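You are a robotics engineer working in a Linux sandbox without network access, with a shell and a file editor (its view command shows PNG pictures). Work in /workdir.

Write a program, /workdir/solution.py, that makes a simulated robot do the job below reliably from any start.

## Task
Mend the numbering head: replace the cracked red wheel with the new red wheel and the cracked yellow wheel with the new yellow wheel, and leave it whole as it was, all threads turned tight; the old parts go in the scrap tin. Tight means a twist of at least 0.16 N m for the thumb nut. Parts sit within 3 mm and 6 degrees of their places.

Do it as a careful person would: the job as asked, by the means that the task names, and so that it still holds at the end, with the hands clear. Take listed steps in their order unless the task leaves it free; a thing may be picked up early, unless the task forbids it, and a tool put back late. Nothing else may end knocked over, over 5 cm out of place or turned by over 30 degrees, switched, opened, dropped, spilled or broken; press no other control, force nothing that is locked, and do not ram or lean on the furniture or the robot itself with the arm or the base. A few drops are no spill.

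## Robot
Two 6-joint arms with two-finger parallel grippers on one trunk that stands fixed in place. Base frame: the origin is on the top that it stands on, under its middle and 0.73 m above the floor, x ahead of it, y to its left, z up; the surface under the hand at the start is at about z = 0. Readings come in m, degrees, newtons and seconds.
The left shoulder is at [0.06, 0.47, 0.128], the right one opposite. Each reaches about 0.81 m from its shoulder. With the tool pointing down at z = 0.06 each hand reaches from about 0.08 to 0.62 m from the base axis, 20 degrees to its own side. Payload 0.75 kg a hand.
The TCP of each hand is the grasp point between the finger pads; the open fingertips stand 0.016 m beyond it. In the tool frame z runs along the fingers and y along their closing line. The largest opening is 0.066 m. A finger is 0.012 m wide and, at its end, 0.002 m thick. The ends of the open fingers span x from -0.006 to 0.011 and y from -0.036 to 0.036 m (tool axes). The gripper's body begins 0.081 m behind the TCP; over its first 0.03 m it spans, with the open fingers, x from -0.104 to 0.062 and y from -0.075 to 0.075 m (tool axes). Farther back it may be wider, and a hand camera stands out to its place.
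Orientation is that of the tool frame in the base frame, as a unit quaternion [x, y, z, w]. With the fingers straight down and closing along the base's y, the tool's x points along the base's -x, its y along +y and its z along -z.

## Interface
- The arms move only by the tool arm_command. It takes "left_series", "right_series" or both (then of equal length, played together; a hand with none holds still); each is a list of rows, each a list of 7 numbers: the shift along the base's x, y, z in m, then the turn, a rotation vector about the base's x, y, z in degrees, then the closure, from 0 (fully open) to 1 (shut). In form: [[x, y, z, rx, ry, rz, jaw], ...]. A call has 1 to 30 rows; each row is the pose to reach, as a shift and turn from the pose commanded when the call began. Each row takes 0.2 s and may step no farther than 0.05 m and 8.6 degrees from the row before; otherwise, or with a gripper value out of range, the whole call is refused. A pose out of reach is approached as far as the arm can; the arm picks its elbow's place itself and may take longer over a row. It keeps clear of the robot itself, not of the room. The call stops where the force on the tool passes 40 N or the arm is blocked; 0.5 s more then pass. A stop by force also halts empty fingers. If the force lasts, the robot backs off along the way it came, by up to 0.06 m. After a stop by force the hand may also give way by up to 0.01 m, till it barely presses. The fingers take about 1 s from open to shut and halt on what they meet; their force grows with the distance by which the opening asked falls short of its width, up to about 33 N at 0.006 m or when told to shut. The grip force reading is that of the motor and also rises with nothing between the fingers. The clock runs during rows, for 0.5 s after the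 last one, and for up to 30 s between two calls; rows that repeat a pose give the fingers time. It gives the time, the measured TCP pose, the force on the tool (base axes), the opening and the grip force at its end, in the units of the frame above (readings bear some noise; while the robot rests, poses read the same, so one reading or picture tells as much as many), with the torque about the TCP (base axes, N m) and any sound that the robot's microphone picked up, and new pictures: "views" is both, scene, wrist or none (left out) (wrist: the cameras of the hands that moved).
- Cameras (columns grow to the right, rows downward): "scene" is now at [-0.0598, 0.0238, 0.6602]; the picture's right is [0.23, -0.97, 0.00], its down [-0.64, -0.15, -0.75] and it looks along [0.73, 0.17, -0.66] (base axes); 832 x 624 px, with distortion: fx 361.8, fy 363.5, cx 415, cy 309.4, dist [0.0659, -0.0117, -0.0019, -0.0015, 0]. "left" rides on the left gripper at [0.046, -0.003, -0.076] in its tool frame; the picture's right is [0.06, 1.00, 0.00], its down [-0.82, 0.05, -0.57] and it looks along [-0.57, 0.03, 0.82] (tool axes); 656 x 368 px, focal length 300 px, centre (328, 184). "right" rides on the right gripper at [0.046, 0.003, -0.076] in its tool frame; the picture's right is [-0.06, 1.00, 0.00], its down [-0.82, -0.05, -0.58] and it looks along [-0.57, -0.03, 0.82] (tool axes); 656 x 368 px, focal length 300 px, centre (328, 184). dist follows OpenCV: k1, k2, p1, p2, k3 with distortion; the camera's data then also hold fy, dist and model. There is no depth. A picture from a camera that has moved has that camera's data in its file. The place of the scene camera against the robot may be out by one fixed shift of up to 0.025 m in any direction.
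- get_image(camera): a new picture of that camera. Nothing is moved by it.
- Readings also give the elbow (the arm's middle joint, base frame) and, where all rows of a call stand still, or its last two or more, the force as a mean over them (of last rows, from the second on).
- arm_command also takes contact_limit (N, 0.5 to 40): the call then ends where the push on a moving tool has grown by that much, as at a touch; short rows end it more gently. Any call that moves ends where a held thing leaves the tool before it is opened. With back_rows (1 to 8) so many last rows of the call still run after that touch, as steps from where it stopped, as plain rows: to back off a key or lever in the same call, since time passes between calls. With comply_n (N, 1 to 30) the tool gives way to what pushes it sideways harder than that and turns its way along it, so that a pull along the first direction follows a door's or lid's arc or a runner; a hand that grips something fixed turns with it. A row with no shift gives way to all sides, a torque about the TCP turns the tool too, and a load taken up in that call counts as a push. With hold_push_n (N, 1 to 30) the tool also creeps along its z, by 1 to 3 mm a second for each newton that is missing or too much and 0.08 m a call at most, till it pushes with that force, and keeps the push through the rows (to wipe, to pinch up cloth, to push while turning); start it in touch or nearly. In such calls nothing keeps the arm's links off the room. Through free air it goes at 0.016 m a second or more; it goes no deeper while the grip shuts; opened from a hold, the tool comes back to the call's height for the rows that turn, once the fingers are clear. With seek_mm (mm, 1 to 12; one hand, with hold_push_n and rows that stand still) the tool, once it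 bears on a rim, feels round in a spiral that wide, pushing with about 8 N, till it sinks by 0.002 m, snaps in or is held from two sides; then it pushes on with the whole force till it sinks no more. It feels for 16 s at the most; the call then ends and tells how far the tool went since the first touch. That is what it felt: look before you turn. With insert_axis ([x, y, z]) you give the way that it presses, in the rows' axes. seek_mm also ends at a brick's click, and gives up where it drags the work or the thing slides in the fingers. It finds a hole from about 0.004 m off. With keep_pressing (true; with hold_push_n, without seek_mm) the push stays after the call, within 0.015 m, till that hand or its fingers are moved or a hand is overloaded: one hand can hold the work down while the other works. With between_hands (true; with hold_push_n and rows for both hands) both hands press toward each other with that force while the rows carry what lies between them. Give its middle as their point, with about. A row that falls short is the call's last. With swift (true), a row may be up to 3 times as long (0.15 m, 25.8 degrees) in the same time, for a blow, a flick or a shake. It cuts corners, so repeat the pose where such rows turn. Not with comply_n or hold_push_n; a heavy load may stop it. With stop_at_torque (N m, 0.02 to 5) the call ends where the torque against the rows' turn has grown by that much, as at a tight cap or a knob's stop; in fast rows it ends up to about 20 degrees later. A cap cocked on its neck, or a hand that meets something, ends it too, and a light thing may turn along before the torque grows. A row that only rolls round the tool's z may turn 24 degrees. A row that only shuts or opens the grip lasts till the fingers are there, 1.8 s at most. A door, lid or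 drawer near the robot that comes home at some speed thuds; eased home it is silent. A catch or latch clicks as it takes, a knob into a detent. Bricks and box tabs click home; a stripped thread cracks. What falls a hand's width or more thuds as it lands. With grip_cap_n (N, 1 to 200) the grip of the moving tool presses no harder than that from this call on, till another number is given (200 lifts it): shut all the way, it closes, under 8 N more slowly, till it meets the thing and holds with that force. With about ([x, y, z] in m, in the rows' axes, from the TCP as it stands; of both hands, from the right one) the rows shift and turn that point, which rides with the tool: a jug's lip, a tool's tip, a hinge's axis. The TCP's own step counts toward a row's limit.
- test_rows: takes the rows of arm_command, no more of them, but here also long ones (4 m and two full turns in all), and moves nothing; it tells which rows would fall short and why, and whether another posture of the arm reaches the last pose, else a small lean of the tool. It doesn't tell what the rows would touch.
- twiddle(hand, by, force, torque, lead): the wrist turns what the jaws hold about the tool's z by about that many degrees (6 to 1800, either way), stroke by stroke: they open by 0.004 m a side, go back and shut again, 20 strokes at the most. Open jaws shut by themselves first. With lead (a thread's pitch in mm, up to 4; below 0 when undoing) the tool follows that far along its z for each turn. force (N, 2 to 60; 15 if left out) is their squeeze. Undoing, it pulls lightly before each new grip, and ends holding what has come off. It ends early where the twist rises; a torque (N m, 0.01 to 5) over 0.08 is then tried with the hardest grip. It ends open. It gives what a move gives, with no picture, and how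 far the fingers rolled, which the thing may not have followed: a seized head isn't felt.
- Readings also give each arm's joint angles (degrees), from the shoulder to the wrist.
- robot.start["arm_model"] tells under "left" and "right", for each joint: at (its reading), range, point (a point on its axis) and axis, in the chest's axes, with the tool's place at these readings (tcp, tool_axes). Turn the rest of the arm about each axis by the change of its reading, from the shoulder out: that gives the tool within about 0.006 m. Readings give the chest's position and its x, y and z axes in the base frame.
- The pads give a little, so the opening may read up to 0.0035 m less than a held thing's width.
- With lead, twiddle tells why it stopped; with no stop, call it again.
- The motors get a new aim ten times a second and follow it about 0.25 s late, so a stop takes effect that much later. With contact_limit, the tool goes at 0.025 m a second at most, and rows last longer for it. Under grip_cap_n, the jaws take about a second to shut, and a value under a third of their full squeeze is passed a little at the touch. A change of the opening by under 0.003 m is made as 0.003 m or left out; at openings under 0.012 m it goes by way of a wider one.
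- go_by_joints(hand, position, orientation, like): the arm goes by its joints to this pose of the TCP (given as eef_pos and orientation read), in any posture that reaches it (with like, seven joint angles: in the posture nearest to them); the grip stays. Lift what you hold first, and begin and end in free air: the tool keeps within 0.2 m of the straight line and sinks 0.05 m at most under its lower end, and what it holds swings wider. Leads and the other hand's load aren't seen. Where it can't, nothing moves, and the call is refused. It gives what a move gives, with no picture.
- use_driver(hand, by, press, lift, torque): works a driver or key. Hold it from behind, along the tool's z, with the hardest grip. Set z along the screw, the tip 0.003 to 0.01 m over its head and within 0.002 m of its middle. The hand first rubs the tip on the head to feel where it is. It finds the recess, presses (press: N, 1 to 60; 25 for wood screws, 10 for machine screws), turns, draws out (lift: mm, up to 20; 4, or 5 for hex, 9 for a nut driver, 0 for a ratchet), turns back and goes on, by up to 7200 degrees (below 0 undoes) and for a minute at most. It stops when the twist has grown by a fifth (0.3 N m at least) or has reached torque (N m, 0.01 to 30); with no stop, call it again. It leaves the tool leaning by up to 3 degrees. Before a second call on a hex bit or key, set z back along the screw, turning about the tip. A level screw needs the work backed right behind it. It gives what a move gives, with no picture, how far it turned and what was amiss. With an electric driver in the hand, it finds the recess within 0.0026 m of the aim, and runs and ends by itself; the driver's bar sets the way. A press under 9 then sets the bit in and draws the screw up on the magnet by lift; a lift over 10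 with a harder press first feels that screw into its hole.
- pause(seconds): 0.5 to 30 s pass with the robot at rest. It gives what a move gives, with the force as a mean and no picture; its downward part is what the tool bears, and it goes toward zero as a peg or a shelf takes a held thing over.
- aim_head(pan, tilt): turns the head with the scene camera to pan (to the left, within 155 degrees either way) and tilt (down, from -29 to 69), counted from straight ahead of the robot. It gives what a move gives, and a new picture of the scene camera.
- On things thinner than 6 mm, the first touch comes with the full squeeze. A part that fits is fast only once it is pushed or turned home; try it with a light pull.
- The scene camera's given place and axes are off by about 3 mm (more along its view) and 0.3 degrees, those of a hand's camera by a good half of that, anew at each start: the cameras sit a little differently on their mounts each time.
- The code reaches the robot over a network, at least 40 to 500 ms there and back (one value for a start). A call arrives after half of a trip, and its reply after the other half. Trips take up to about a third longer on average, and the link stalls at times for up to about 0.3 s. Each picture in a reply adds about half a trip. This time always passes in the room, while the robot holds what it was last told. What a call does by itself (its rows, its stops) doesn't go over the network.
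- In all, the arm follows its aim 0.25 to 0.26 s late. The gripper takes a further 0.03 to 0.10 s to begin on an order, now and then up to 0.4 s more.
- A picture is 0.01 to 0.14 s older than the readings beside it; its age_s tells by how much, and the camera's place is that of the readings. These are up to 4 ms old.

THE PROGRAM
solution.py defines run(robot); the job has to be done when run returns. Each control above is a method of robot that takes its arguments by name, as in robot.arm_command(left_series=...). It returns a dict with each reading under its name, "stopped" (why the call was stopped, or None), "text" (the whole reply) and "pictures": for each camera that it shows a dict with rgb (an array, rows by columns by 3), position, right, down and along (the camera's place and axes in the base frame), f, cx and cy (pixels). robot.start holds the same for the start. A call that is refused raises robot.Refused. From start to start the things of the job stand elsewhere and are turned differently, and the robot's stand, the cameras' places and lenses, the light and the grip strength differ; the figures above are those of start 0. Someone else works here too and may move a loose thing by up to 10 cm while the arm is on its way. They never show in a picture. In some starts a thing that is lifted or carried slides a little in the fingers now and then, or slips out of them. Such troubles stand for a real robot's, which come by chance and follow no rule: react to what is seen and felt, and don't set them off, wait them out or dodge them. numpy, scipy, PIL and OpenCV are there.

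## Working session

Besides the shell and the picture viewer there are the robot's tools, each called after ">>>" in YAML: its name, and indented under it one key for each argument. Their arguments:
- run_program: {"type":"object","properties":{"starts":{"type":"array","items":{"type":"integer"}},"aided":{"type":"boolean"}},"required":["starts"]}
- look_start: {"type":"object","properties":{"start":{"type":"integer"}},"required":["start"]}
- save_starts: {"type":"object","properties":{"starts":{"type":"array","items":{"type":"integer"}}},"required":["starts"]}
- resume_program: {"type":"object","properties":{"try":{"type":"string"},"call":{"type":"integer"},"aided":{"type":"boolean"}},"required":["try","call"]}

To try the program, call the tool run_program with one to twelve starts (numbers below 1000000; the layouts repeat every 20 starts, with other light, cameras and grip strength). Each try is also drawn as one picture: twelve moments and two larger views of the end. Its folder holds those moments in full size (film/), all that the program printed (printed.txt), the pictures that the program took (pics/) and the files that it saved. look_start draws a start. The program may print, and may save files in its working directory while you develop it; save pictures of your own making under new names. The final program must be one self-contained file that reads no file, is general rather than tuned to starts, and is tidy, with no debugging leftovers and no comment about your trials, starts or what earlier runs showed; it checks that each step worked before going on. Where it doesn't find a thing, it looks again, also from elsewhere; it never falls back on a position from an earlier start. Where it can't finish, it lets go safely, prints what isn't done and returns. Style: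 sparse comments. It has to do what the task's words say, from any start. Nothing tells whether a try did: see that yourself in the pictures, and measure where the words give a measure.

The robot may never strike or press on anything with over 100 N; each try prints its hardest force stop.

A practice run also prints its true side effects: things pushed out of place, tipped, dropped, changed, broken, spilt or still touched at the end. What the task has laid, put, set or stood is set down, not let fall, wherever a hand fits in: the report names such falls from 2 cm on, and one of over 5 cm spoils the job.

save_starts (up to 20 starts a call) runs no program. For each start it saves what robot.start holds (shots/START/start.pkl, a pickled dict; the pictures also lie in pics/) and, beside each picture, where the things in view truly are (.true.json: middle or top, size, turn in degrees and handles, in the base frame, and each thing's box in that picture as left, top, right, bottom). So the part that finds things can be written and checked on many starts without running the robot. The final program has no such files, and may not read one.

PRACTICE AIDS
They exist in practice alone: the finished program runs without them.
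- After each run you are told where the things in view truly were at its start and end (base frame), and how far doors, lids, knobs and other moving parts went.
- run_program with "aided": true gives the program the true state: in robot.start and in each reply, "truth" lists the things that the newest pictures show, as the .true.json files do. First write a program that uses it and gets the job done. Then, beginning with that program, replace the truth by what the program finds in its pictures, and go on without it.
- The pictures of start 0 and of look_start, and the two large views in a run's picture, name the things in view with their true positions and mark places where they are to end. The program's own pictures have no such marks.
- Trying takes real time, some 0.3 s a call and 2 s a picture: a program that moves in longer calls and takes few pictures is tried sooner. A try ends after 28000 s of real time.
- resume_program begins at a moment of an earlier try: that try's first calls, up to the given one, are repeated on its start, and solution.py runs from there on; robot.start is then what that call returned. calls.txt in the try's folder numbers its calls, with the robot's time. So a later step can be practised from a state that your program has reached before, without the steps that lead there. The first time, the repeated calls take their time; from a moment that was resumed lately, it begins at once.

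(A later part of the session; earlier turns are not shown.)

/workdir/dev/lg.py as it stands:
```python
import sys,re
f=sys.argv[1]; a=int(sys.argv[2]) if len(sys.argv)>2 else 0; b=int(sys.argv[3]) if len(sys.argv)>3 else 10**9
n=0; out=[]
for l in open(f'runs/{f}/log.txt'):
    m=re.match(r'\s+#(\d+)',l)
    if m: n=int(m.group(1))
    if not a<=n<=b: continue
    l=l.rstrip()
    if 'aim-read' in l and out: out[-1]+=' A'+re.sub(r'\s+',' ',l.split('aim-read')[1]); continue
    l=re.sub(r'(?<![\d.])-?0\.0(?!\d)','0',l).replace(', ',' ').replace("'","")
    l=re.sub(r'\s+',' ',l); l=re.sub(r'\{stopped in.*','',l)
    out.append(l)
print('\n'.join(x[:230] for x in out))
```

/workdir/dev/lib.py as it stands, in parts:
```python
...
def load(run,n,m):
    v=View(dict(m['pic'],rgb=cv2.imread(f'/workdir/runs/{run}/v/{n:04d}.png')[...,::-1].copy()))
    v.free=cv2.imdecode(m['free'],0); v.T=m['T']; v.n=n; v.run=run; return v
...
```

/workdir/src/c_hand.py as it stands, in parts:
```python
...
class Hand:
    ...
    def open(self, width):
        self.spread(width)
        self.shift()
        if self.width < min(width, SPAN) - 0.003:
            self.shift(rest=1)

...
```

```bash
cd /workdir && python dev/lg.py 014_start2 476 541 | sed 's/ A \[.*//' | grep -v "see .* head\|^ head\|see .* thumb"
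```

```text
 #476 677 L (2r [0 0 0 0 0 0]) > p [392.6 200.6 30.1] z [-1.7 -3.1] y-54.3 F [0.7 0 1.7] T0.00 w24.3/19 {grip_cap_n: 20}
 taken [0.8 0 -21.7 0.2 0 60.0]
== bring thumb nut
 #477 679 L (6r [0 0 152.2 0 0 0]) > p [391.7 201.8 166.6] z [-3.7 -1.6] y-54.2 F [-0.6 0.3 -1.5] T-0.03 w24.1/19
 #478 681 L (7r [0 0 0 6.6 6.3 142.6]) > p [390.4 200.0 178.3] z [-4.4 -0.1] y88.3 F [-1.2 2.0 -1.4] T0.01 w24.1/19
 #479 683 L (5r [-155.1 -125.4 -4.0 -2.5 -2.5 0.6]) > p [235.1 77.5 173.7] z [-1.6 -2.0] y88.9 F [-1.1 1.3 -1.5] T-0.05 w24.1/20
 held [1.6 -0.1 -23.0 0.3 0 -168.5] loose q0.81 [1.2 0.1 -22.8 1.8 -1.1 -169.0]
 #481 685 L (3r [90.0 -5.6 0.6 0.5 1.3 -0.2]) > p [325.2 70.8 174.1] z [-2.4 -1.8] y89.4 F [-0.8 2.4 -0.8] T0.04 w24.1/19
 #482 686 L (2r [-0.1 1.0 -28.3 -0.1 0.2 -0.6]) > p [325.8 68.0 151.4] z [-2.5 -2.5] y88.3 F [0.3 -0.4 -0.2] T0.03 w24.1/19
 #483 687 L (1r [-0.6 3.3 -6.7 0.5 0 0.3]) > p [325.0 70.7 140.3] z [-2.9 -2.0] y88.3 F [0.6 -1.0 0.6] T0.00 w24.1/19
 held [1.4 -0.1 -22.8 0.3 0 -168.7] loose q0.82 [1.2 0 -22.7 1.1 -0.3 -168.8]
 #485 689 L (1r [0.2 1.2 -6.0 0.1 -0.2 0.5]) > p [324.9 72.0 132.4] z [-2.8 -1.9] y88.8 F [1.0 -1.4 0.3] T-0.05 w24.1/20
 #486 690 L (1r [0.2 0.1 -5.0 0 -0.1 0]) > p [325.6 71.3 129.2] z [-2.5 -2.2] y88.9 F [1.4 -0.5 0.9] T-0.01 w24.1/20
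 rel [1.0 0.3 97.1 -0.3 -0.1 0] level 105.833 seat 102.5
 #487 691 L (1r [-0.2 0.5 -5.0 0.1 0.1 0]) > p [325.6 70.8 127.3] z [-2.4 -2.3] y88.9 F [1.5 -1.3 8.0] T0.00 w24.1/19
 rel [1.5 0.2 95.2 -0.4 -0.1 0] level 103.76 seat 102.5
== screw
 #488 695 L (14r [0 0 0 -7.2 -21.2 -304.4]) > p [326.6 71.8 125.7] z [-3.1 -3.4] y144.7 F [0.4 -2.8 -0.5] T0.05 w24.0/18 {stop_at_torque: 0.12}
 #489 696 L (1r [0 0 0 0 0 0]) > p [326.1 74.5 125.4] z [-3.3 -2.8] y144.2 F [-0.5 0.6 -0.2] T-0.02 w37.9/0
 #490 700 L (14r [0 0 0 7.5 22.2 318.9]) > p [322.5 73.7 123.2] z [-2.9 -1.6] y102.9 F [-0.4 1.6 -0.2] T-0.01 w37.9/0
 on shaft thumb nut 102.99 0.313 0.759
 #492 701 L (1r [2.2 -1.5 3.3 0.4 -0.9 0.9]) > p [325.0 73.6 126.6] z [-2.3 -1.5] y104.2 F [-1.9 2.2 -0.2] T0.02 w37.9/0
 #493 702 L (1r [0.1 -1.4 0.1 0.3 -0.4 -0.2]) > p [328.2 73.9 126.3] z [-1.8 -1.0] y104.6 F [-1.1 2.8 -0.4] T-0.03 w37.9/0
 #494 703 L (1r [-2.6 -1.6 0.4 -0.2 0.1 -0.5]) > p [328.2 72.9 126.5] z [-1.6 -1.2] y104.6 F [-0.5 0.6 -0.2] T0.01 w37.9/0
 #495 705 L (2r [0 0 0 0 0 0]) > p [325.3 72.3 126.6] z [-2.0 -1.1] y104.2 F [-1.3 1.6 -0.1] T0.06 w24.0/19 {grip_cap_n: 20}
 taken [-0.3 0 -22.4 0.1 0 176.5]
TRUTH [(thumb nut [0.327 0.07 0.108] 178.0 0)]
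 #496 707 L (10r [0 0 -20.0 0 0 0]) > p [325.3 72.3 126.6] z [-2.0 -1.1] y104.2 F [-0.3 3.2 0.6] T0.00 w24.0/19 {contact_limit: 4} stopped in row 4 (left hand): the force on the tool changed by as much as was asked; the commanded 
 #497 710 L (14r [0 0 0 -0.4 -19.4 -319.9]) > p [325.2 72.3 125.6] z [-2.7 -1.9] y144.4 F [-0.6 2.3 0.8] T0.05 w23.8/19 {stop_at_torque: 0.12}
 #498 711 L (1r [0 0 0 0 0 0]) > p [325.2 72.3 125.6] z [-2.7 -1.9] y143.9 F [-1.1 1.4 -1.5] T0.00 w37.9/0
 #499 715 L (14r [0 0 0 0.4 19.4 319.3]) > p [322.3 71.1 127.4] z [-1.7 -1.0] y102.2 F [-1.8 2.1 -0.7] T-0.05 w37.9/0
 on shaft thumb nut 101.14 0.311 0.664
 #501 717 L (1r [2.5 0.9 -1.5 -0.2 0.2 1.6]) > p [324.3 72.3 126.6] z [-2.0 -1.1] y103.9 F [-1.6 2.1 -0.9] T-0.02 w37.9/0
 #502 718 L (2r [0 0 0 0 0 0]) > p [325.6 71.9 126.2] z [-2.1 -1.3] y104.6 F [-1.8 2.1 -0.1] T-0.07 w24.1/19 {grip_cap_n: 20}
 taken [0.3 0 -22.9 0.1 0 176.3]
TRUTH [(thumb nut [0.327 0.07 0.107] -145.0 0)]
 #503 720 L (10r [0 0 -20.0 0 0 0]) > p [325.7 71.7 126.1] z [-2.0 -1.3] y104.6 F [-1.0 0.1 -1.3] T-0.05 w24.0/19 {contact_limit: 4} stopped in row 5 (left hand): the force on the tool changed by as much as was asked; the commande
 #504 724 L (14r [0 0 0 -1.1 -20.5 -320.3]) > p [325.6 72.4 125.0] z [-2.8 -2.1] y144.6 F [-0.6 1.8 -3.2] T0.08 w23.8/19 {stop_at_torque: 0.12}
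 #505 725 L (1r [0 0 0 0 0 0]) > p [326.7 72.3 125.3] z [-2.6 -2.0] y144.0 F [-1.6 1.6 -1.2] T-0.03 w37.9/0
 #506 729 L (14r [0 0 0 1.1 20.5 319.2]) > p [324.9 71.4 127.5] z [-2.0 -1.4] y102.8 F [-1.7 2.1 -1.3] T-0.02 w37.9/0
 on shaft thumb nut 101.031 -0.176 0.995
 #508 731 L (1r [0 0.6 -3.0 0 -0.4 0.6]) > p [326.0 71.1 127.6] z [-1.5 -1.4] y104.0 F [0.3 1.0 0] T0.00 w37.9/0
 #509 732 L (1r [-1.0 0.9 -5.0 0 -0.1 -0.4]) > p [326.9 71.0 122.0] z [-1.3 -1.6] y104.1 F [1.6 -1.4 1.1] T0.00 w37.9/0
 #510 733 L (1r [-1.7 1.0 2.3 0.2 0.2 -0.5]) > p [325.6 72.3 121.9] z [-1.6 -1.3] y103.9 F [0.1 -0.5 -1.0] T0.03 w37.9/0
 #511 734 L (2r [0 0 0 0 0 0]) > p [325.1 72.7 121.9] z [-1.6 -1.1] y103.6 F [0.5 -0.5 1.0] T0.03 w24.4/20 {grip_cap_n: 20}
 taken [-0.6 0 -20.0 0.3 0 176.5]
TRUTH [(thumb nut [0.327 0.07 0.106] -108.0 0)]
 #512 736 L (10r [0 0 -20.0 0 0 0]) > p [325.1 72.7 121.9] z [-1.6 -1.2] y103.6 F [1.2 0.2 1.6] T0.03 w24.4/20 {contact_limit: 4} stopped in row 4 (left hand): the force on the tool changed by as much as was asked; the commanded p
 #513 740 L (14r [0 0 0 0.3 -19.2 -319.3]) > p [324.7 72.7 120.9] z [-2.1 -2.6] y144.2 F [0.7 -1.5 0.5] T0.02 w24.0/18 {stop_at_torque: 0.12}
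 #514 741 L (1r [0 0 0 0 0 0]) > p [325.0 75.6 120.9] z [-2.2 -1.8] y143.6 F [-1.2 1.9 -1.4] T0.03 w37.9/0
 #515 745 L (14r [0 0 0 -0.3 19.3 319.7]) > p [323.0 74.2 122.5] z [-1.4 -1.0] y102.8 F [-2.2 2.9 -0.1] T-0.04 w37.9/0
 on shaft thumb nut 99.17 0.116 0.645
 #517 746 L (1r [2.1 -1.8 1.0 0 0.4 0.9]) > p [324.6 72.5 123.9] z [-2.1 -1.2] y104.1 F [-0.9 3.0 -0.3] T-0.04 w37.9/0
 #518 748 L (2r [0 0 0 0 0 0]) > p [325.3 73.0 123.8] z [-2.2 -1.0] y104.5 F [-1.8 2.5 0.1] T0.01 w24.1/19 {grip_cap_n: 20}
 taken [-1.0 0 -22.8 0.1 0 176.0]
TRUTH [(thumb nut [0.327 0.07 0.105] -73.0 0)]
 #519 752 L (14r [0 0 0 -1.9 -19.6 -320.1]) > p [324.7 72.7 122.2] z [-2.9 -2.1] y144.8 F [-1.5 1.1 0.9] T0.04 w24.0/19 {stop_at_torque: 0.12}
 #520 753 L (1r [0 0 0 0 0 0]) > p [325.1 72.9 123.2] z [-2.9 -1.8] y144.2 F [-2.1 2.2 -1.2] T0.08 w37.9/0
 #521 756 L (14r [0 0 0 1.8 19.5 318.9]) > p [324.5 72.5 123.3] z [-1.9 -0.9] y102.6 F [-2.2 2.7 -0.3] T0.01 w37.9/0
 on shaft thumb nut 98.302 -0.229 0.742
 #523 759 L (2r [0 0 0 0 0 0]) > p [325.7 72.1 123.5] z [-2.1 -1.3] y103.3 F [-1.6 1.5 -0.1] T-0.01 w24.1/19 {grip_cap_n: 20}
 taken [0 0 -24.0 -0.3 0 176.3]
TRUTH [(thumb nut [0.327 0.07 0.104] -36.0 0)]
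 #524 763 L (14r [0 0 0 -1.8 -19.5 -319.0]) > p [325.3 72.3 122.5] z [-3.1 -2.0] y144.5 F [-0.8 1.3 0.3] T0.06 w23.8/19 {stop_at_torque: 0.12}
 #525 764 L (1r [0 0 0 0 0 0]) > p [325.6 73.1 123.0] z [-3.0 -1.7] y144.2 F [-1.5 2.4 -1.1] T0.04 w37.9/0
 #526 768 L (14r [0 0 0 1.8 19.5 319.0]) > p [323.9 72.2 123.4] z [-2.0 -1.0] y102.5 F [-1.4 1.6 -0.9] T-0.02 w37.9/0
 on shaft thumb nut 97.248 -0.084 0.784
 #528 770 L (2r [0 0 0 0 0 0]) > p [325.6 72.7 123.2] z [-2.2 -1.1] y103.3 F [-1.1 2.4 0.4] T-0.05 w24.4/19 {grip_cap_n: 20}
 taken [-0.1 0 -24.3 0 0 176.2]
TRUTH [(thumb nut [0.327 0.07 0.103] 0 0)]
 #529 778 L (30r [0 0 0 -1.8 -19.5 -319.0]) > p [324.7 71.6 122.2] z [-2.2 -3.4] y-155.0 F [0.8 0.5 0.6] T-0.27 w24.1/18 {stop_at_torque: 0.12} stopped in row 26 (left hand): the torque grew by the amount asked; the commanded pose
 #530 779 L (3r [0 0 0 -0.1 -0.1 -2.0]) > p [324.6 71.6 122.2] z [-2.2 -3.5] y-155.6 F [-0.3 0.5 4.7] T0.09 w24.0/18
 #531 781 L (3r [0 0 0 -0.1 -0.1 -2.0]) > p [324.8 71.7 122.1] z [-2.1 -3.5] y-157.6 F [-0.1 0.4 3.4] T0.19 w24.0/18
 #532 782 L (3r [0 0 0 -0.1 -0.1 -2.0]) > p [325.1 71.9 122.1] z [-2.3 -3.6] y-159.5 F [0.1 0.5 3.2] T0.28 w24.0/18
 #533 784 L (3r [0 0 0 -0.1 -0.1 -2.0]) > p [325.2 71.9 122.1] z [-2.3 -3.5] y-161.2 F [0.2 -0.2 2.5] T0.29 w24.1/18
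 #534 785 L (3r [0 0 0 -0.1 -0.1 -2.0]) > p [325.3 71.8 121.9] z [-2.2 -3.6] y-163.1 F [0.5 -0.3 0.8] T0.29 w24.1/18
 #535 786 L (3r [0 0 0 -0.1 -0.1 -2.0]) > p [325.5 71.9 121.9] z [-2.3 -3.6] y-165.4 F [0.9 -0.7 2.3] T0.31 w24.1/18
 #536 788 L (1r [0 0 0 0 0 0]) > p [325.3 71.5 122.0] z [-2.3 -3.7] y-165.9 F [0.8 -0.7 0.6] T0.05 w38.1/0
 #537 789 L (2r [0 0 38.0 0 0 0]) > p [325.2 72.4 150.3] z [-3.1 -2.7] y-166.2 F [-0.3 0.8 -1.0] T-0.03 w38.1/0
 on shaft thumb nut 96.651 0.31 0.733
 #539 790 L (1r [0 0 0 0 0 0]) > p [325.1 72.5 150.6] z [-3.1 -2.6] y-166.2 F [-0.3 0.2 -1.1] T-0.01 w38.1/0
 #540 792 L (2r [0 0 32.3 0 0 0]) > p [326.3 71.1 184.5] z [-3.0 -2.9] y-166.2 F [0.1 1.0 -1.5] T-0.04 w38.1/0
 #541 795 L (11r [-46.3 398.9 85.5 3.9 1.5 56.1]) > p [280.1 468.5 279.9] z [-1.7 -1.4] y-110.1 F [0.6 0.7 -1.3] T0.02 w38.1/0
REAL 1587.628 CPU 20.685 07:50:02
```

```bash
cd /workdir && python dev/lg.py 014_start2 440 541 | grep "see .* head" | awk '{print $2,$4,$5,$6,$7,$10}' | tr '\n' ';'; echo; python dev/lg.py 014_start2 308 334 | sed 's/ A \[.*//' | cut -c1-170
```

```text
449 q0.70 [323.1 74.2 13.0 -80.2];466 q0.78 [325.2 72.3 9.3 -79.8];480 q0.72 [324.1 76.7 10.2 -80.0];491 q0.70 [327.1 74.8 9.8 -79.8];500 q0.72 [325.1 71.8 10.5 -80.1];507 q0.71 [326.0 71.9 9.2 -79.9];516 q0.71 [324.5 72.9 10.0 -80.3];522 q0.73 [325.6 72.1 9.3 -80.1];527 q0.74 [325.4 72.6 9.7 -80.1];538 q0.71 [323.3 70.6 10.0 -79.7];
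 #308 453 L (2r [0 0 0 0 0 0]) > p [297.9 218.8 30.4] z [-2.1 -2.8] y-137.0 F [0.4 -0.4 0.6] T-0.02 w37.8/22 {grip_cap_n: 25}
 taken [0.1 0 -19.9 -0.1 0 18.0]
== bring red wheel
 #309 455 L (6r [0 0 152.6 0 0 0]) > p [297.5 219.9 172.7] z [-3.3 -1.7] y-137.0 F [1.0 0.1 0] T-0.02 w37.8/22
 #310 456 L (2r [0 0 0 1.2 -1.0 39.4]) > p [302.0 219.4 177.5] z [0 -1.2] y-97.8 F [1.9 -1.1 0.5] T-0.02 w37.8/23
 #311 458 L (4r [-65.0 -134.0 -2.5 -1.5 2.1 0.2]) > p [235.5 89.8 173.3] z [-1.7 -2.4] y-97.2 F [-1.5 2.8 -1.0] T-0.01 w37.8/22
 held [1.0 0 -22.0 0 0.1 18.4] loose q0.76 [0.8 -0.3 -21.9 0.9 2.1 17.9]
 see 312 held red wheel q0.73 [235.8 88.6 151.3 -1.2 0.4 -78.9]
 see 312 head q0.64 [326.1 78.0 8.6 -1.2 -0.5 -80.5]
 #313 460 L (3r [90.8 -15.4 1.7 0.4 1.1 -0.8]) > p [323.5 71.6 174.0] z [-2.8 -1.8] y-97.9 F [-2.4 2.4 -1.5] T0.01 w37.8/22
 #314 461 L (2r [2.4 2.4 -28.4 -0.5 -0.2 -0.1]) > p [328.2 70.3 150.8] z [-2.6 -3.0] y-98.1 F [0.2 -0.7 0.7] T0.01 w37.8/22
 #315 462 L (1r [-1.6 3.5 -6.4 0.5 0 0.1]) > p [325.9 74.1 138.4] z [-3.1 -2.2] y-98.0 F [1.6 -2.5 0.6] T-0.01 w37.8/23
 #316 463 L (1r [0.3 0.2 5.4 -0.2 -0.5 0]) > p [325.9 75.5 137.8] z [-3.0 -1.8] y-98.1 F [0.3 -1.1 -0.1] T0.00 w37.8/22
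 held [0.8 0 -21.7 0.1 0 19.0] loose q0.71 [0.4 -0.1 -21.3 2.2 0.8 19.0]
 see 317 held red wheel q0.68 [325.6 74.9 116.1 0.4 -0.7 -79.1]
 #318 464 L (1r [0.3 -1.1 -3.9 -0.6 -0.3 -0.4]) > p [327.7 73.9 136.8] z [-2.4 -2.5] y-98.1 F [1.2 -2.6 0.7] T0.06 w37.8/23
 #319 465 L (1r [-1.2 0.2 -2.9 0 0.2 -0.4]) > p [327.4 74.0 135.0] z [-2.4 -2.3] y-98.8 F [1.9 -1.9 0] T0.03 w37.8/23
 #320 466 L (1r [-0.9 0.2 -1.2 -0.1 0.2 0.1]) > p [326.3 75.3 132.1] z [-2.5 -2.6] y-98.7 F [1.5 -3.4 -0.4] T-0.01 w37.8/22
 #321 467 L (1r [0 -1.0 1.5 0.1 0.1 0]) > p [325.1 76.2 132.2] z [-2.8 -2.2] y-98.6 F [-0.5 -0.5 -1.4] T-0.04 w37.8/23
 #322 468 L (1r [0.7 -1.2 -5.0 -0.1 -0.1 0]) > p [325.8 75.2 132.1] z [-2.5 -2.5] y-98.7 F [0.2 -0.1 0.2] T-0.05 w37.8/22
 rel [-1.1 -0.3 100.3 0 0 -0.1] level 109.349 seat 44.0
 #323 470 L (1r [0.3 -0.6 -5.0 0 0 0]) > p [327.4 72.8 131.9] z [-2.1 -3.2] y-98.7 F [1.7 -1.2 0.4] T0.01 w37.8/23
 rel [1.8 1.0 100.1 -0.8 -0.3 -0.1] level 109.143 seat 44.0
 #324 470 L (1r [-0.7 0.8 -5.0 0.3 0.2 0]) > p [327.4 73.3 130.4] z [-1.9 -3.4] y-98.5 F [0.7 -0.4 8.3] T-0.03 w37.8/22
 rel [1.5 1.1 98.6 -1.1 -0.5 0.1] level 107.515 seat 44.0
 #325 475 L (4r [0 0 0 0 0 0]) > p [326.3 73.3 120.2] z [-2.6 -2.7] y-98.5 F [-0.4 1.1 5.8] T-0.04 w37.8/23 {hold_push_n: 6 seek_mm: 4} stopped in row 4 (left hand): it s
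 #326 476 L (1r [0 0.5 -5.0 0.1 0 -0.1]) > p [326.2 73.1 116.3] z [-2.6 -3.0] y-98.4 F [0.5 0.3 1.2] T0.00 w37.8/22
 rel [1.2 -0.3 84.5 -0.5 0.1 0.2] level 92.136 seat 44.0
 #327 477 L (1r [0.1 0.6 -5.0 0.2 0 -0.1]) > p [326.3 73.3 114.2] z [-2.5 -3.1] y-98.4 F [0.4 -0.7 1.1] T0.00 w37.8/22
 rel [1.1 -0.2 82.4 -0.6 0 0.2] level 89.848 seat 44.0
 #328 478 L (3r [0 0.5 -14.0 0.3 0 -0.1]) > p [326.1 73.2 103.8] z [-2.5 -3.1] y-98.4 F [-1.7 1.2 0.3] T0.01 w37.8/22
 rel [1.2 -0.4 72.0 -0.6 0 0.2] level 78.512 seat 44.0
 #329 480 L (3r [0.1 0.6 -14.0 0.3 0 -0.1]) > p [325.7 73.6 89.4] z [-2.3 -3.2] y-98.8 F [0.6 -1.7 1.4] T0.01 w37.8/22
 rel [0.7 -0.6 57.6 -0.7 -0.2 -0.2] level 62.818 seat 44.0
 #330 481 L (3r [0.4 0.3 -14.0 0.3 0.2 0.1]) > p [326.0 73.6 75.6] z [-2.1 -3.0] y-98.8 F [1.6 -2.8 1.8] T0.01 w37.8/23
 rel [0.7 -0.2 43.8 -0.6 -0.4 -0.2] level 47.772 seat 44.0
 #331 482 L (1r [0.2 0.3 -5.5 0.3 0.2 0.1]) > p [325.7 73.6 71.5] z [-2.3 -2.7] y-98.8 F [-0.9 1.4 4.7] T0.00 w37.8/22
 rel [0.6 -0.6 39.7 -0.3 -0.2 -0.1] level 43.298 seat 44.0
 #332 484 L (1r [0 0 0 0 0 0]) > p [325.1 74.6 66.8] z [-2.8 -2.1] y-98.8 F [-0.4 0.9 1.5] T0.04 w56.9/0
 #333 485 L (2r [0 0 43.0 0 0 0]) > p [323.0 77.5 94.9] z [-4.0 -0.4] y-99.2 F [-0.8 0 -1.2] T-0.05 w56.9/0
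 see 334 head q0.68 [325.8 73.7 9.6 -0.1 -0.6 -79.6]
 head [325.7 72.8 9.6 0 0 -79.6] skew [ 3.25 0.22 -0.02]
 see 334 red wheel q0.69 [325.6 73.0 50.3 0.2 -0.1 -81.0]
 on shaft red wheel 44.291 -1.404 0.231
TRUTH [(red wheel [0.327 0.071 0.053] -82.0 0) (service block [0.327 0.07 0.055] -81.0 0)]
===== put on the blue wheel
```

```bash
cd /workdir && python dev/lg.py 014_start2 410 466 | sed 's/ A \[.*//' | cut -c1-170 | grep -v "^ places\|crack"
```

```text
 #410 588 L (5r [-47.5 -167.0 -1.7 -1.8 3.1 0.4]) > p [244.8 35.3 171.9] z [-2.0 -1.8] y-61.5 F [-0.6 2.7 -0.6] T-0.03 w37.8/22
 held [-1.1 0 -23.3 0.2 0 -18.2] loose q0.71 [-1.2 0 -23.3 1.1 0.2 -18.3]
 see 411 held yellow wheel q0.71 [244.7 36.0 148.5 -0.9 0.5 -79.8]
 see 411 head q0.71 [323.6 76.3 11.0 0 -0.8 -80.3]
 #412 590 L (3r [80.3 36.3 1.4 0.5 0.9 -0.1]) > p [322.4 69.2 174.4] z [-2.8 -1.3] y-61.2 F [-2.0 2.7 -1.2] T0.03 w37.8/22
 #413 591 L (2r [2.3 2.0 -29.2 -0.4 -0.1 -0.3]) > p [325.2 66.0 150.1] z [-2.5 -2.4] y-61.9 F [0.6 -0.5 -0.1] T0.04 w37.8/22
 #414 592 L (1r [-0.1 4.7 -6.1 0.5 0.1 0.3]) > p [325.4 70.8 139.8] z [-3.1 -1.8] y-61.6 F [0.3 -0.8 0] T0.01 w37.8/22
 held [-1.3 0 -23.2 0.3 0 -18.5] loose q0.71 [-1.6 -0.1 -22.8 1.7 0.5 -18.3]
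 see 415 held yellow wheel q0.68 [324.7 71.9 116.6 0.5 -0.1 -80.1]
 #416 593 L (1r [-0.2 0.6 -6.0 -0.1 -0.4 0.2]) > p [325.9 72.0 133.1] z [-2.8 -1.5] y-61.6 F [0.7 -1.7 0.3] T0.01 w37.8/22
 #417 594 L (1r [-0.7 -0.4 0.3 -0.3 -0.2 0.2]) > p [326.2 71.7 130.9] z [-2.5 -1.8] y-61.3 F [1.5 -1.8 0.8] T-0.02 w37.8/22
 #418 595 L (1r [-0.9 -0.2 2.4 -0.1 0 0]) > p [326.0 72.0 130.8] z [-2.6 -1.7] y-61.3 F [0.7 -2.4 0.1] T-0.01 w37.8/22
 #419 596 L (1r [-0.7 -0.4 4.5 -0.2 0 0]) > p [324.6 73.9 132.2] z [-3.1 -1.1] y-61.1 F [-0.3 0.9 -1.6] T-0.03 w37.8/22
 #420 597 L (1r [0.3 -1.4 -5.0 -0.4 -0.3 -0.1]) > p [327.0 69.9 132.1] z [-2.4 -2.3] y-61.1 F [1.8 -1.1 1.3] T0.05 w37.8/22
 rel [2.1 1.6 100.6 -0.4 -0.1 0.3] level 109.623 seat 72.0
 #421 598 L (1r [-1.1 1.0 -5.0 0.2 0.1 -0.2]) > p [326.9 70.1 132.0] z [-1.9 -2.8] y-61.1 F [1.8 -2.0 6.4] T0.02 w37.8/22
 rel [2.1 1.7 100.5 -1.1 -0.4 0.3] level 109.503 seat 72.0
 #422 603 L (4r [0 0 0 0 0 0]) > p [326.2 71.0 122.0] z [-2.1 -2.2] y-61.5 F [-0.3 0.5 5.0] T-0.01 w37.8/22 {hold_push_n: 6 seek_mm: 4} stopped in row 4 (left hand): it s
 #423 604 L (1r [-0.6 0.3 -5.0 0.2 0.2 0.1]) > p [326.2 71.0 122.0] z [-2.1 -2.2] y-61.5 F [-0.4 1.3 5.3] T-0.02 w37.8/22
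 rel [0.8 1.1 90.5 -0.4 -0.4 -0.1] level 98.613 seat 72.0
 #424 605 L (1r [-0.6 0.3 -5.0 0.2 0.2 0.1]) > p [326.1 71.1 121.9] z [-1.9 -2.5] y-61.3 F [0.6 1.3 10.4] T0.03 w37.8/22
 rel [0.8 1.1 90.4 -0.7 -0.6 0] level 98.499 seat 72.0
 #425 610 L (4r [0 0 0 0 0 0]) > p [326.5 71.2 110.7] z [-1.9 -2.6] y-61.2 F [-0.3 1.0 6.1] T0.01 w37.8/22 {hold_push_n: 6 seek_mm: 2} stopped in row 4 (left hand): it sa
 #426 611 L (3r [-0.8 0.2 -14.0 0.3 0.3 -0.1]) > p [326.4 71.3 110.6] z [-1.7 -3.0] y-61.2 F [-3.0 3.9 14.8] T0.00 w37.8/22
 rel [0.9 1.5 79.1 -1.3 -0.7 0.1] level 86.174 seat 72.0
 #427 616 L (4r [0 0 0 0 0 0]) > p [325.9 72.0 98.6] z [-1.4 -3.3] y-61.3 F [-1.3 1.4 7.2] T0.01 w37.8/22 {hold_push_n: 6 seek_mm: 2} stopped in row 4 (left hand): it san
 #428 617 L (1r [-0.5 -0.3 -3.0 0.7 0.6 0]) > p [325.9 71.8 98.6] z [-1.7 -3.0] y-61.5 F [0.5 1.1 0] T-0.01 w37.8/23
 rel [0.3 1.1 67.1 -1.3 -0.7 -0.2] level 73.094 seat 72.0
 #429 618 L (1r [-0.5 -0.2 -3.0 0.6 0.5 0]) > p [325.9 71.6 98.6] z [-1.9 -2.9] y-61.5 F [-0.8 1.7 2.1] T0.00 w37.8/22
 rel [0.5 1.0 67.1 -1.1 -0.5 -0.2] level 73.096 seat 72.0
 #430 620 L (1r [-0.5 -0.1 -3.0 0.5 0.4 0]) > p [326.0 71.5 98.6] z [-2.0 -2.7] y-61.5 F [-0.9 2.1 6.6] T-0.04 w37.8/22
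 rel [0.5 1.0 67.1 -0.9 -0.4 -0.1] level 73.099 seat 72.0
 #431 621 L (1r [0 0 0 0 0 0]) > p [325.5 71.1 94.0] z [-2.4 -2.3] y-61.3 F [-0.9 1.0 1.5] T-0.02 w56.9/0
 #432 622 L (2r [0 0 43.0 0 0 0]) > p [324.8 72.2 121.4] z [-3.6 -0.8] y-61.5 F [0.5 0.2 -1.1] T-0.04 w56.9/0
 see 433 head q0.68 [326.1 71.8 10.8 -0.3 0.3 -79.7]
 head [325.6 72.3 10.8 0 0 -79.7] skew [ 3.11 0.07 -0.02]
 see 433 yellow wheel q0.67 [325.5 72.6 77.4 0 0.1 -78.4]
 on shaft yellow wheel 72.587 1.241 0.281
TRUTH [(yellow wheel [0.327 0.07 0.079] -81.0 0) (service block [0.327 0.07 0.055] -81.0 0)]
===== put on the end plate
 #434 624 L (3r [0 0 62.4 0 0 0]) > p [326.9 70.7 184.4] z [-3.4 -0.6] y-61.1 F [1.1 0 -1.4] T-0.05 w65.8/0
 #435 626 L (4r [-76.8 -96.6 -8.6 -1.8 -1.2 -12.9]) > p [249.5 -26.2 186.4] z [-2.3 -3.0] y-74.2 F [-1.8 4.4 -1.4] T-0.01 w65.8/0
 see 436 end plate q0.75 [256.5 -46.5 11.6 0.3 0.9 -90.0]
 grip 0 room 0.05
== grasp end plate left 0
 #437 629 L (3r [7.0 -25.7 -10.6 -2.8 -2.1 -15.8]) > p [259.6 -51.1 175.1] z [-1.4 -5.2] y-89.6 F [-1.0 1.5 -1.1] T0.03 w59.8/0
 #438 630 L (4r [-2.6 -0.7 -90.3 3.4 1.2 -0.4]) > p [256.7 -52.1 90.6] z [-2.5 -2.7] y-90.1 F [0.7 0 1.1] T0.06 w59.8/0
 see 439 end plate q0.81 [257.0 -49.8 9.8 -0.1 -0.6 -89.5]
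 #440 632 L (2r [0.3 -2.8 -42.1 1.3 0.3 0.5]) > p [257.1 -54.1 50.2] z [-2.8 -1.6] y-89.8 F [-0.4 0.2 1.5] T-0.03 w59.8/0
 see 441 end plate q0.79 [257.1 -49.6 10.5 0.1 0.4 -89.2]
 #442 634 L (1r [0.1 -0.8 -19.2 0.4 0.1 0.6]) > p [256.8 -54.1 29.9] z [-2.8 -1.2] y-89.4 F [0.7 0.4 0.5] T-0.02 w59.8/0
 #443 636 L (2r [0 0 0 0 0 0]) > p [256.0 -51.8 25.0] z [-3.3 -0.3] y-89.5 F [-0.5 1.6 1.8] T-0.03 w41.8/23 {grip_cap_n: 25}
 taken [-2.0 0 -14.5 -0.9 0 0]
== bring end plate
 #444 638 L (6r [0 0 158.8 0 0 0]) > p [257.1 -54.7 149.8] z [-3.2 -0.3] y-89.4 F [-0.5 3.4 -0.8] T-0.01 w41.8/23 {left hand out of reach approached as far as the arm can
 #445 639 L (2r [0 0 34.0 0 0 0]) > p [257.3 -54.5 151.9] z [-3.2 -0.4] y-89.4 F [-0.7 0.3 0.1] T-0.03 w41.8/22 {left hand out of reach approached as far as the arm can: 
 #446 640 L (2r [0 0 31.9 0 0 0]) > p [256.9 -54.9 152.0] z [-3.2 -0.5] y-89.4 F [-0.3 0.3 -1.5] T-0.03 w41.8/23 {left hand out of reach approached as far as the arm can:
 #447 641 L (2r [0 0 31.8 0 0 0]) > p [256.4 -54.4 152.1] z [-3.4 -0.3] y-89.4 F [0.1 -0.5 -0.9] T-0.01 w41.8/23 {left hand out of reach approached as far as the arm can:
 #448 642 L (3r [-19.0 108.4 23.7 0.6 -0.3 9.7]) > p [235.5 49.8 178.4] z [-2.9 -0.3] y-80.1 F [1.2 -3.5 -0.7] T-0.02 w41.8/22
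 held [-1.0 0.1 -15.7 -0.9 0 0.8] loose q0.78 [-1.0 0.1 -15.7 -1.0 -0.6 0.9]
 see 449 held end plate q0.78 [235.4 51.1 162.7 -0.1 -0.1 -79.3]
 see 449 head q0.70 [323.1 74.2 13.0 0 -0.3 -80.2]
 #450 644 L (3r [90.2 21.2 -2.6 -0.1 0.1 -0.4]) > p [323.9 77.9 180.7] z [-2.7 -0.6] y-79.4 F [-2.4 3.6 -2.9] T0.05 w41.8/23
 #451 645 L (2r [1.6 -5.8 -40.1 -0.3 0 -0.9]) > p [327.7 70.1 147.4] z [-2.4 -1.7] y-80.7 F [-0.3 0 1.5] T0.03 w41.8/23
 #452 646 L (1r [-1.7 0.8 -8.4 0.8 0.3 0.2]) > p [327.1 71.0 138.7] z [-2.8 -1.1] y-80.7 F [-0.2 0.1 0.5] T0.00 w41.8/22
 held [-1.0 0.1 -15.8 -1.0 0 0.8] loose q0.78 [-0.9 0.2 -16.0 -1.3 -0.7 0.9]
 see 453 held end plate q0.78 [327.0 72.2 122.9 0 0.3 -79.9]
 #454 648 L (1r [-1.2 0 -9.7 0.3 0 0.1]) > p [326.2 72.3 129.2] z [-2.7 -0.7] y-80.7 F [0.2 -0.6 0.9] T-0.03 w41.8/23
 #455 649 L (1r [-0.5 -1.1 -0.6 -0.1 0 0.1]) > p [325.3 71.7 128.0] z [-2.7 -0.7] y-80.7 F [0.2 0.4 -0.1] T-0.02 w41.8/22
 #456 650 L (1r [0.2 -0.4 -5.0 -0.1 0 0.1]) > p [325.9 70.8 123.6] z [-2.6 -0.6] y-80.7 F [0.2 -0.1 0.5] T-0.01 w41.8/22
 rel [0.2 0.2 97.0 0.2 -0.1 -0.2] level 105.733 seat 85.3
 #457 651 L (1r [-0.1 0.1 -5.0 -0.1 0.1 0.1]) > p [325.0 70.2 118.4] z [-2.7 -1.1] y-80.3 F [0.6 -0.6 0.1] T-0.03 w41.8/23
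 rel [0.8 -0.8 91.8 -0.3 0.1 0.2] level 100.053 seat 85.3
 #458 652 L (1r [0.4 0.5 -5.0 0.2 0 -0.1]) > p [325.0 70.9 113.6] z [-2.7 -1.0] y-80.3 F [0.4 0.5 -0.2] T-0.03 w41.8/23
 rel [0.1 -0.7 87.0 -0.2 0 0.2] level 94.823 seat 85.3
 #459 653 L (1r [0.4 0.1 -5.0 0.1 0 -0.1]) > p [325.0 70.9 113.4] z [-2.5 -1.2] y-80.3 F [-0.5 -0.1 10.8] T-0.03 w41.8/23
 rel [0.1 -0.6 86.8 -0.4 -0.2 0.2] level 94.601 seat 85.3
 #460 659 L (4r [0 0 0 0 0 0]) > p [325.3 71.3 103.3] z [-2.7 -0.9] y-80.2 F [-0.1 0.7 6.2] T-0.01 w41.8/23 {hold_push_n: 6 seek_mm: 2} stopped in row 4 (left hand): it s
 #461 660 L (1r [0.2 -0.2 -2.0 0 0 -0.2]) > p [325.3 71.3 103.3] z [-2.7 -0.9] y-80.2 F [-1.8 1.1 3.3] T-0.01 w41.8/23
 rel [-0.3 -0.3 76.7 -0.1 0 0.3] level 83.6 seat 85.3
 #462 661 L (1r [0.2 -0.2 -2.0 0 0 -0.2]) > p [325.5 71.1 103.3] z [-2.6 -1.0] y-80.2 F [-0.6 0.3 7.3] T-0.05 w41.8/23
 rel [-0.1 -0.1 76.7 -0.2 -0.1 0.3] level 83.598 seat 85.3
 #463 662 L (1r [0 0 0 0 0 0]) > p [325.5 70.8 103.3] z [-2.6 -1.0] y-80.2 F [-0.4 0 2.3] T-0.01 w59.8/0
 #464 664 L (2r [0 0 43.0 0 0 0]) > p [325.0 71.8 130.0] z [-3.6 0.4] y-80.5 F [0.8 -0.2 -0.8] T-0.02 w59.8/0
 #465 665 L (1r [0 0 16.3 0 0 0]) > p [325.2 71.4 146.3] z [-3.6 0.4] y-80.6 F [0.4 0.6 -0.4] T-0.03 w59.8/0
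 see 466 head q0.78 [325.2 72.3 9.3 0.1 0.6 -79.8]
 head [325.3 73.6 9.3 0 0 -79.8] skew [ 3.38 0.41 -0.02]
 see 466 end plate q0.79 [325.3 73.7 88.0 0 -0.1 -79.6]
 on shaft end plate 85.729 0.214 0.116
TRUTH [(end plate [0.328 0.063 0.089] -81.0 0) (service block [0.327 0.07 0.055] -81.0 0)]
===== tighten the thumb nut
```

```bash
cd /workdir && python dev/lg.py 014_start3 108 122 | sed 's/ A \[.*//' | cut -c1-170;  python dev/lg.py 014_start2 199 236 | grep -v "^ #" | cut -c1-170; python - <<'EOF'
import pickle,numpy as np
s=pickle.load(open('/workdir/shots/0/start.pkl','rb'))
m=s['arm_model']['left']
for k in m: print(k,m[k])
EOF
```

```text
 #108 166 R (9r [0 0 35.0 0 0 0]) > p [324.3 -12.3 133.9] z [0.3 1.8] y63.6 F [-1.0 -2.4 -2.1] T0.02 w38.8/22 {contact_limit: 7}
 #109 168 R (6r [-0.1 0 21.6 0 0 0]) > p [324.9 -11.9 160.3] z [0.7 2.2] y63.6 F [-1.3 -3.1 -1.6] T0.05 w38.8/21 {contact_limit: 7}
== scrap cracked yellow wheel
 #110 169 R (1r [0 0 19.8 0 0 0]) > p [325.5 -11.4 182.2] z [0.8 2.5] y63.6 F [-1.6 -3.9 -1.4] T0.07 w38.8/22
 #111 171 R (7r [111.9 -249.9 -10.1 -0.7 -0.5 19.6]) > p [439.1 -258.9 170.6] z [-0.7 2.5] y82.8 F [2.9 0.8 -0.4] T-0.03 w38.8/22
 held [0.3 0 -24.7 0.2 0 -162.0] loose q0.82 [-0.2 0.1 -24.2 1.6 -0.6 -162.2]
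 see 112 held cracked yellow wheel q0.80 [438.2 -258.2 145.9 2.3 -0.8 -79.3]
 see 112 tin q0.66 [351.8 -222.0 9.5 1.1 0.3 81.2]
 tin score 0.551
 #113 172 R (3r [-92.0 6.2 1.5 -1.0 -2.2 -1.7]) > p [346.9 -253.3 175.3] z [1.7 1.9] y81.7 F [2.7 1.3 0.8] T0.03 w38.8/21
 #114 174 R (4r [0.2 0.5 -93.3 -0.2 0.3 -0.5]) > p [346.0 -254.9 90.2] z [2.4 2.2] y81.2 F [0.5 0 0] T0.00 w38.8/22
 #115 174 R (1r [0.9 1.9 -12.5 -0.5 0.9 0]) > p [346.1 -253.7 77.2] z [1.6 1.5] y81.0 F [0.8 -0.3 1.2] T0.03 w38.8/22
 held [0.4 0 -25.1 0.2 0 -162.1] loose q0.76 [0.2 0 -24.9 0.9 -0.1 -162.2]
 see 116 held cracked yellow wheel q0.76 [346.3 -253.3 52.1 -0.2 0.3 -81.1]
 see 116 tin q0.65 [351.7 -221.5 10.6 1.1 1.8 81.8]
 #117 176 R (1r [1.0 1.3 -17.2 0.1 0.2 0.7]) > p [347.9 -250.9 60.7] z [1.3 1.7] y81.2 F [-0.2 0.3 1.4] T-0.01 w38.8/22
 #118 177 R (1r [-0.5 -1.1 -11.8 0 -0.1 0.5]) > p [346.1 -252.1 48.6] z [1.4 1.8] y82.0 F [0.4 0.4 1.3] T0.01 w38.8/22
 #119 179 R (8r [0 0 -30.0 0 0 0]) > p [347.1 -251.1 34.9] z [1.7 1.9] y82.0 F [0.6 0.9 5.0] T0.02 w38.8/22 {contact_limit: 5} stopped in row 6 (right hand): the force on
 down -1.387 [347.3 -250.6 9.8 -0.3 -0.1 -80.0]
 #120 180 R (1r [0 0 0 0 0 0]) > p [347.4 -251.6 34.9] z [1.8 1.7] y82.0 F [0.1 -0.3 1.0] T0.02 w46.8/0
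 #121 181 R (2r [0 0 48.0 0 0 0]) > p [345.0 -253.2 74.8] z [0.7 1.2] y82.0 F [-1.0 -0.1 -1.0] T-0.03 w46.8/0
 places cracked yellow wheel [(0.87 [347.3 -251.3]) (0.09 [319.6 -260.8]) (0.06 [372.9 -267.4]) (0.03 [341.5 -222.8])]
 see 122 cracked yellow wheel q0.79 [347.2 -251.5 9.8 0.8 0.4 -79.8]
TRUTH [(cracked yellow wheel [0.348 -0.255 0.016] -79.0 0) (scrap tin [0.354 -0.223 0.017] -97.0 0)]
===== take off the blue wheel
== grasp blue wheel right -162
TRUTH [(cracked red wheel [0.183 -0.001 0.152] 151.0 2)]
===== scrap the cracked red wheel
mount right [-2.51 -1.33 1.76] 0.225
 places cracked red wheel [(0.87 [247.8 70.1]) (0.04 [178.0 123.9]) (0.03 [276.4 70.1]) (0.03 [220.3 63.2])]
 see 206 cracked red wheel q0.78 [247.7 69.4 13.1 -1.6 -1.5 7.7]
 grip -90 room 0.005
 grip -90 room 0.005
== grasp cracked red wheel right -90
 see 211 cracked red wheel q0.81 [246.3 70.3 11.2 -2.2 -0.4 152.1]
 crack 0.042
 see 214 cracked red wheel q0.76 [245.5 71.1 9.9 -0.3 0.8 152.5]
 crack 0.047
 taken [2.6 0 -15.4 -0.7 0 90.0]
== put aside cracked red wheel
 held [2.8 0 -16.8 -0.6 0 90.3] loose q0.76 [2.6 -0.1 -16.6 0 0.7 90.1]
 see 226 held cracked red wheel q0.76 [213.7 -93.6 162.1 -1.0 -0.5 136.5]
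 bare 226 0 0.919
 down -2.74 [282.5 -163.9 7.5 -0.5 -0.6 135.3]
TRUTH [(cracked red wheel [0.212 -0.095 0.166] 134.0 1)]
 places cracked red wheel [(0.88 [284.8 -166.3]) (0.04 [200.2 -137.7]) (0.03 [323.0 -274.8]) (0.03 [190.7 -62.6])]
 see 235 cracked red wheel q0.79 [285.6 -166.6 11.6 -2.0 -1.2 26.5]
 grip -90 room 0.034
== grasp cracked red wheel right -90
at [52.2, 18.49, 0.01, 64.35, 0.03, 98.52, 51.82]
range [[-175.0, 175.0], [-104.0, 70.0], [0.0, 0.0], [2.0, 178.0], [-175.0, 175.0], [-105.0, 126.0], [-175.0, 175.0]]
point [[0.06, 0.47, -0.048], [0.06, 0.47, 0.0], [0.06, 0.47, 0.0], [0.1529, 0.3502, 0.2657], [0.2746, 0.1934, 0.2906], [0.3354, 0.115, 0.3031], [0.3338, 0.117, 0.1984]]
axis [[0.0, 0.0, -1.0], [0.7901, 0.6129, 0.0], [0.0, 0.0, 0.0], [0.7901, 0.6129, 0.0], [-0.6082, 0.784, -0.1247], [0.7902, 0.6129, -0.0005], [0.0149, -0.0184, 0.9997]]
slides [False, False, False, False, False, False, False]
tcp [0.3325, 0.1187, 0.1034]
tool_axes [[-0.9999, 0.0057, 0.0142], [0.006, 0.9998, 0.0184], [-0.0141, 0.0184, -0.9997]]
```

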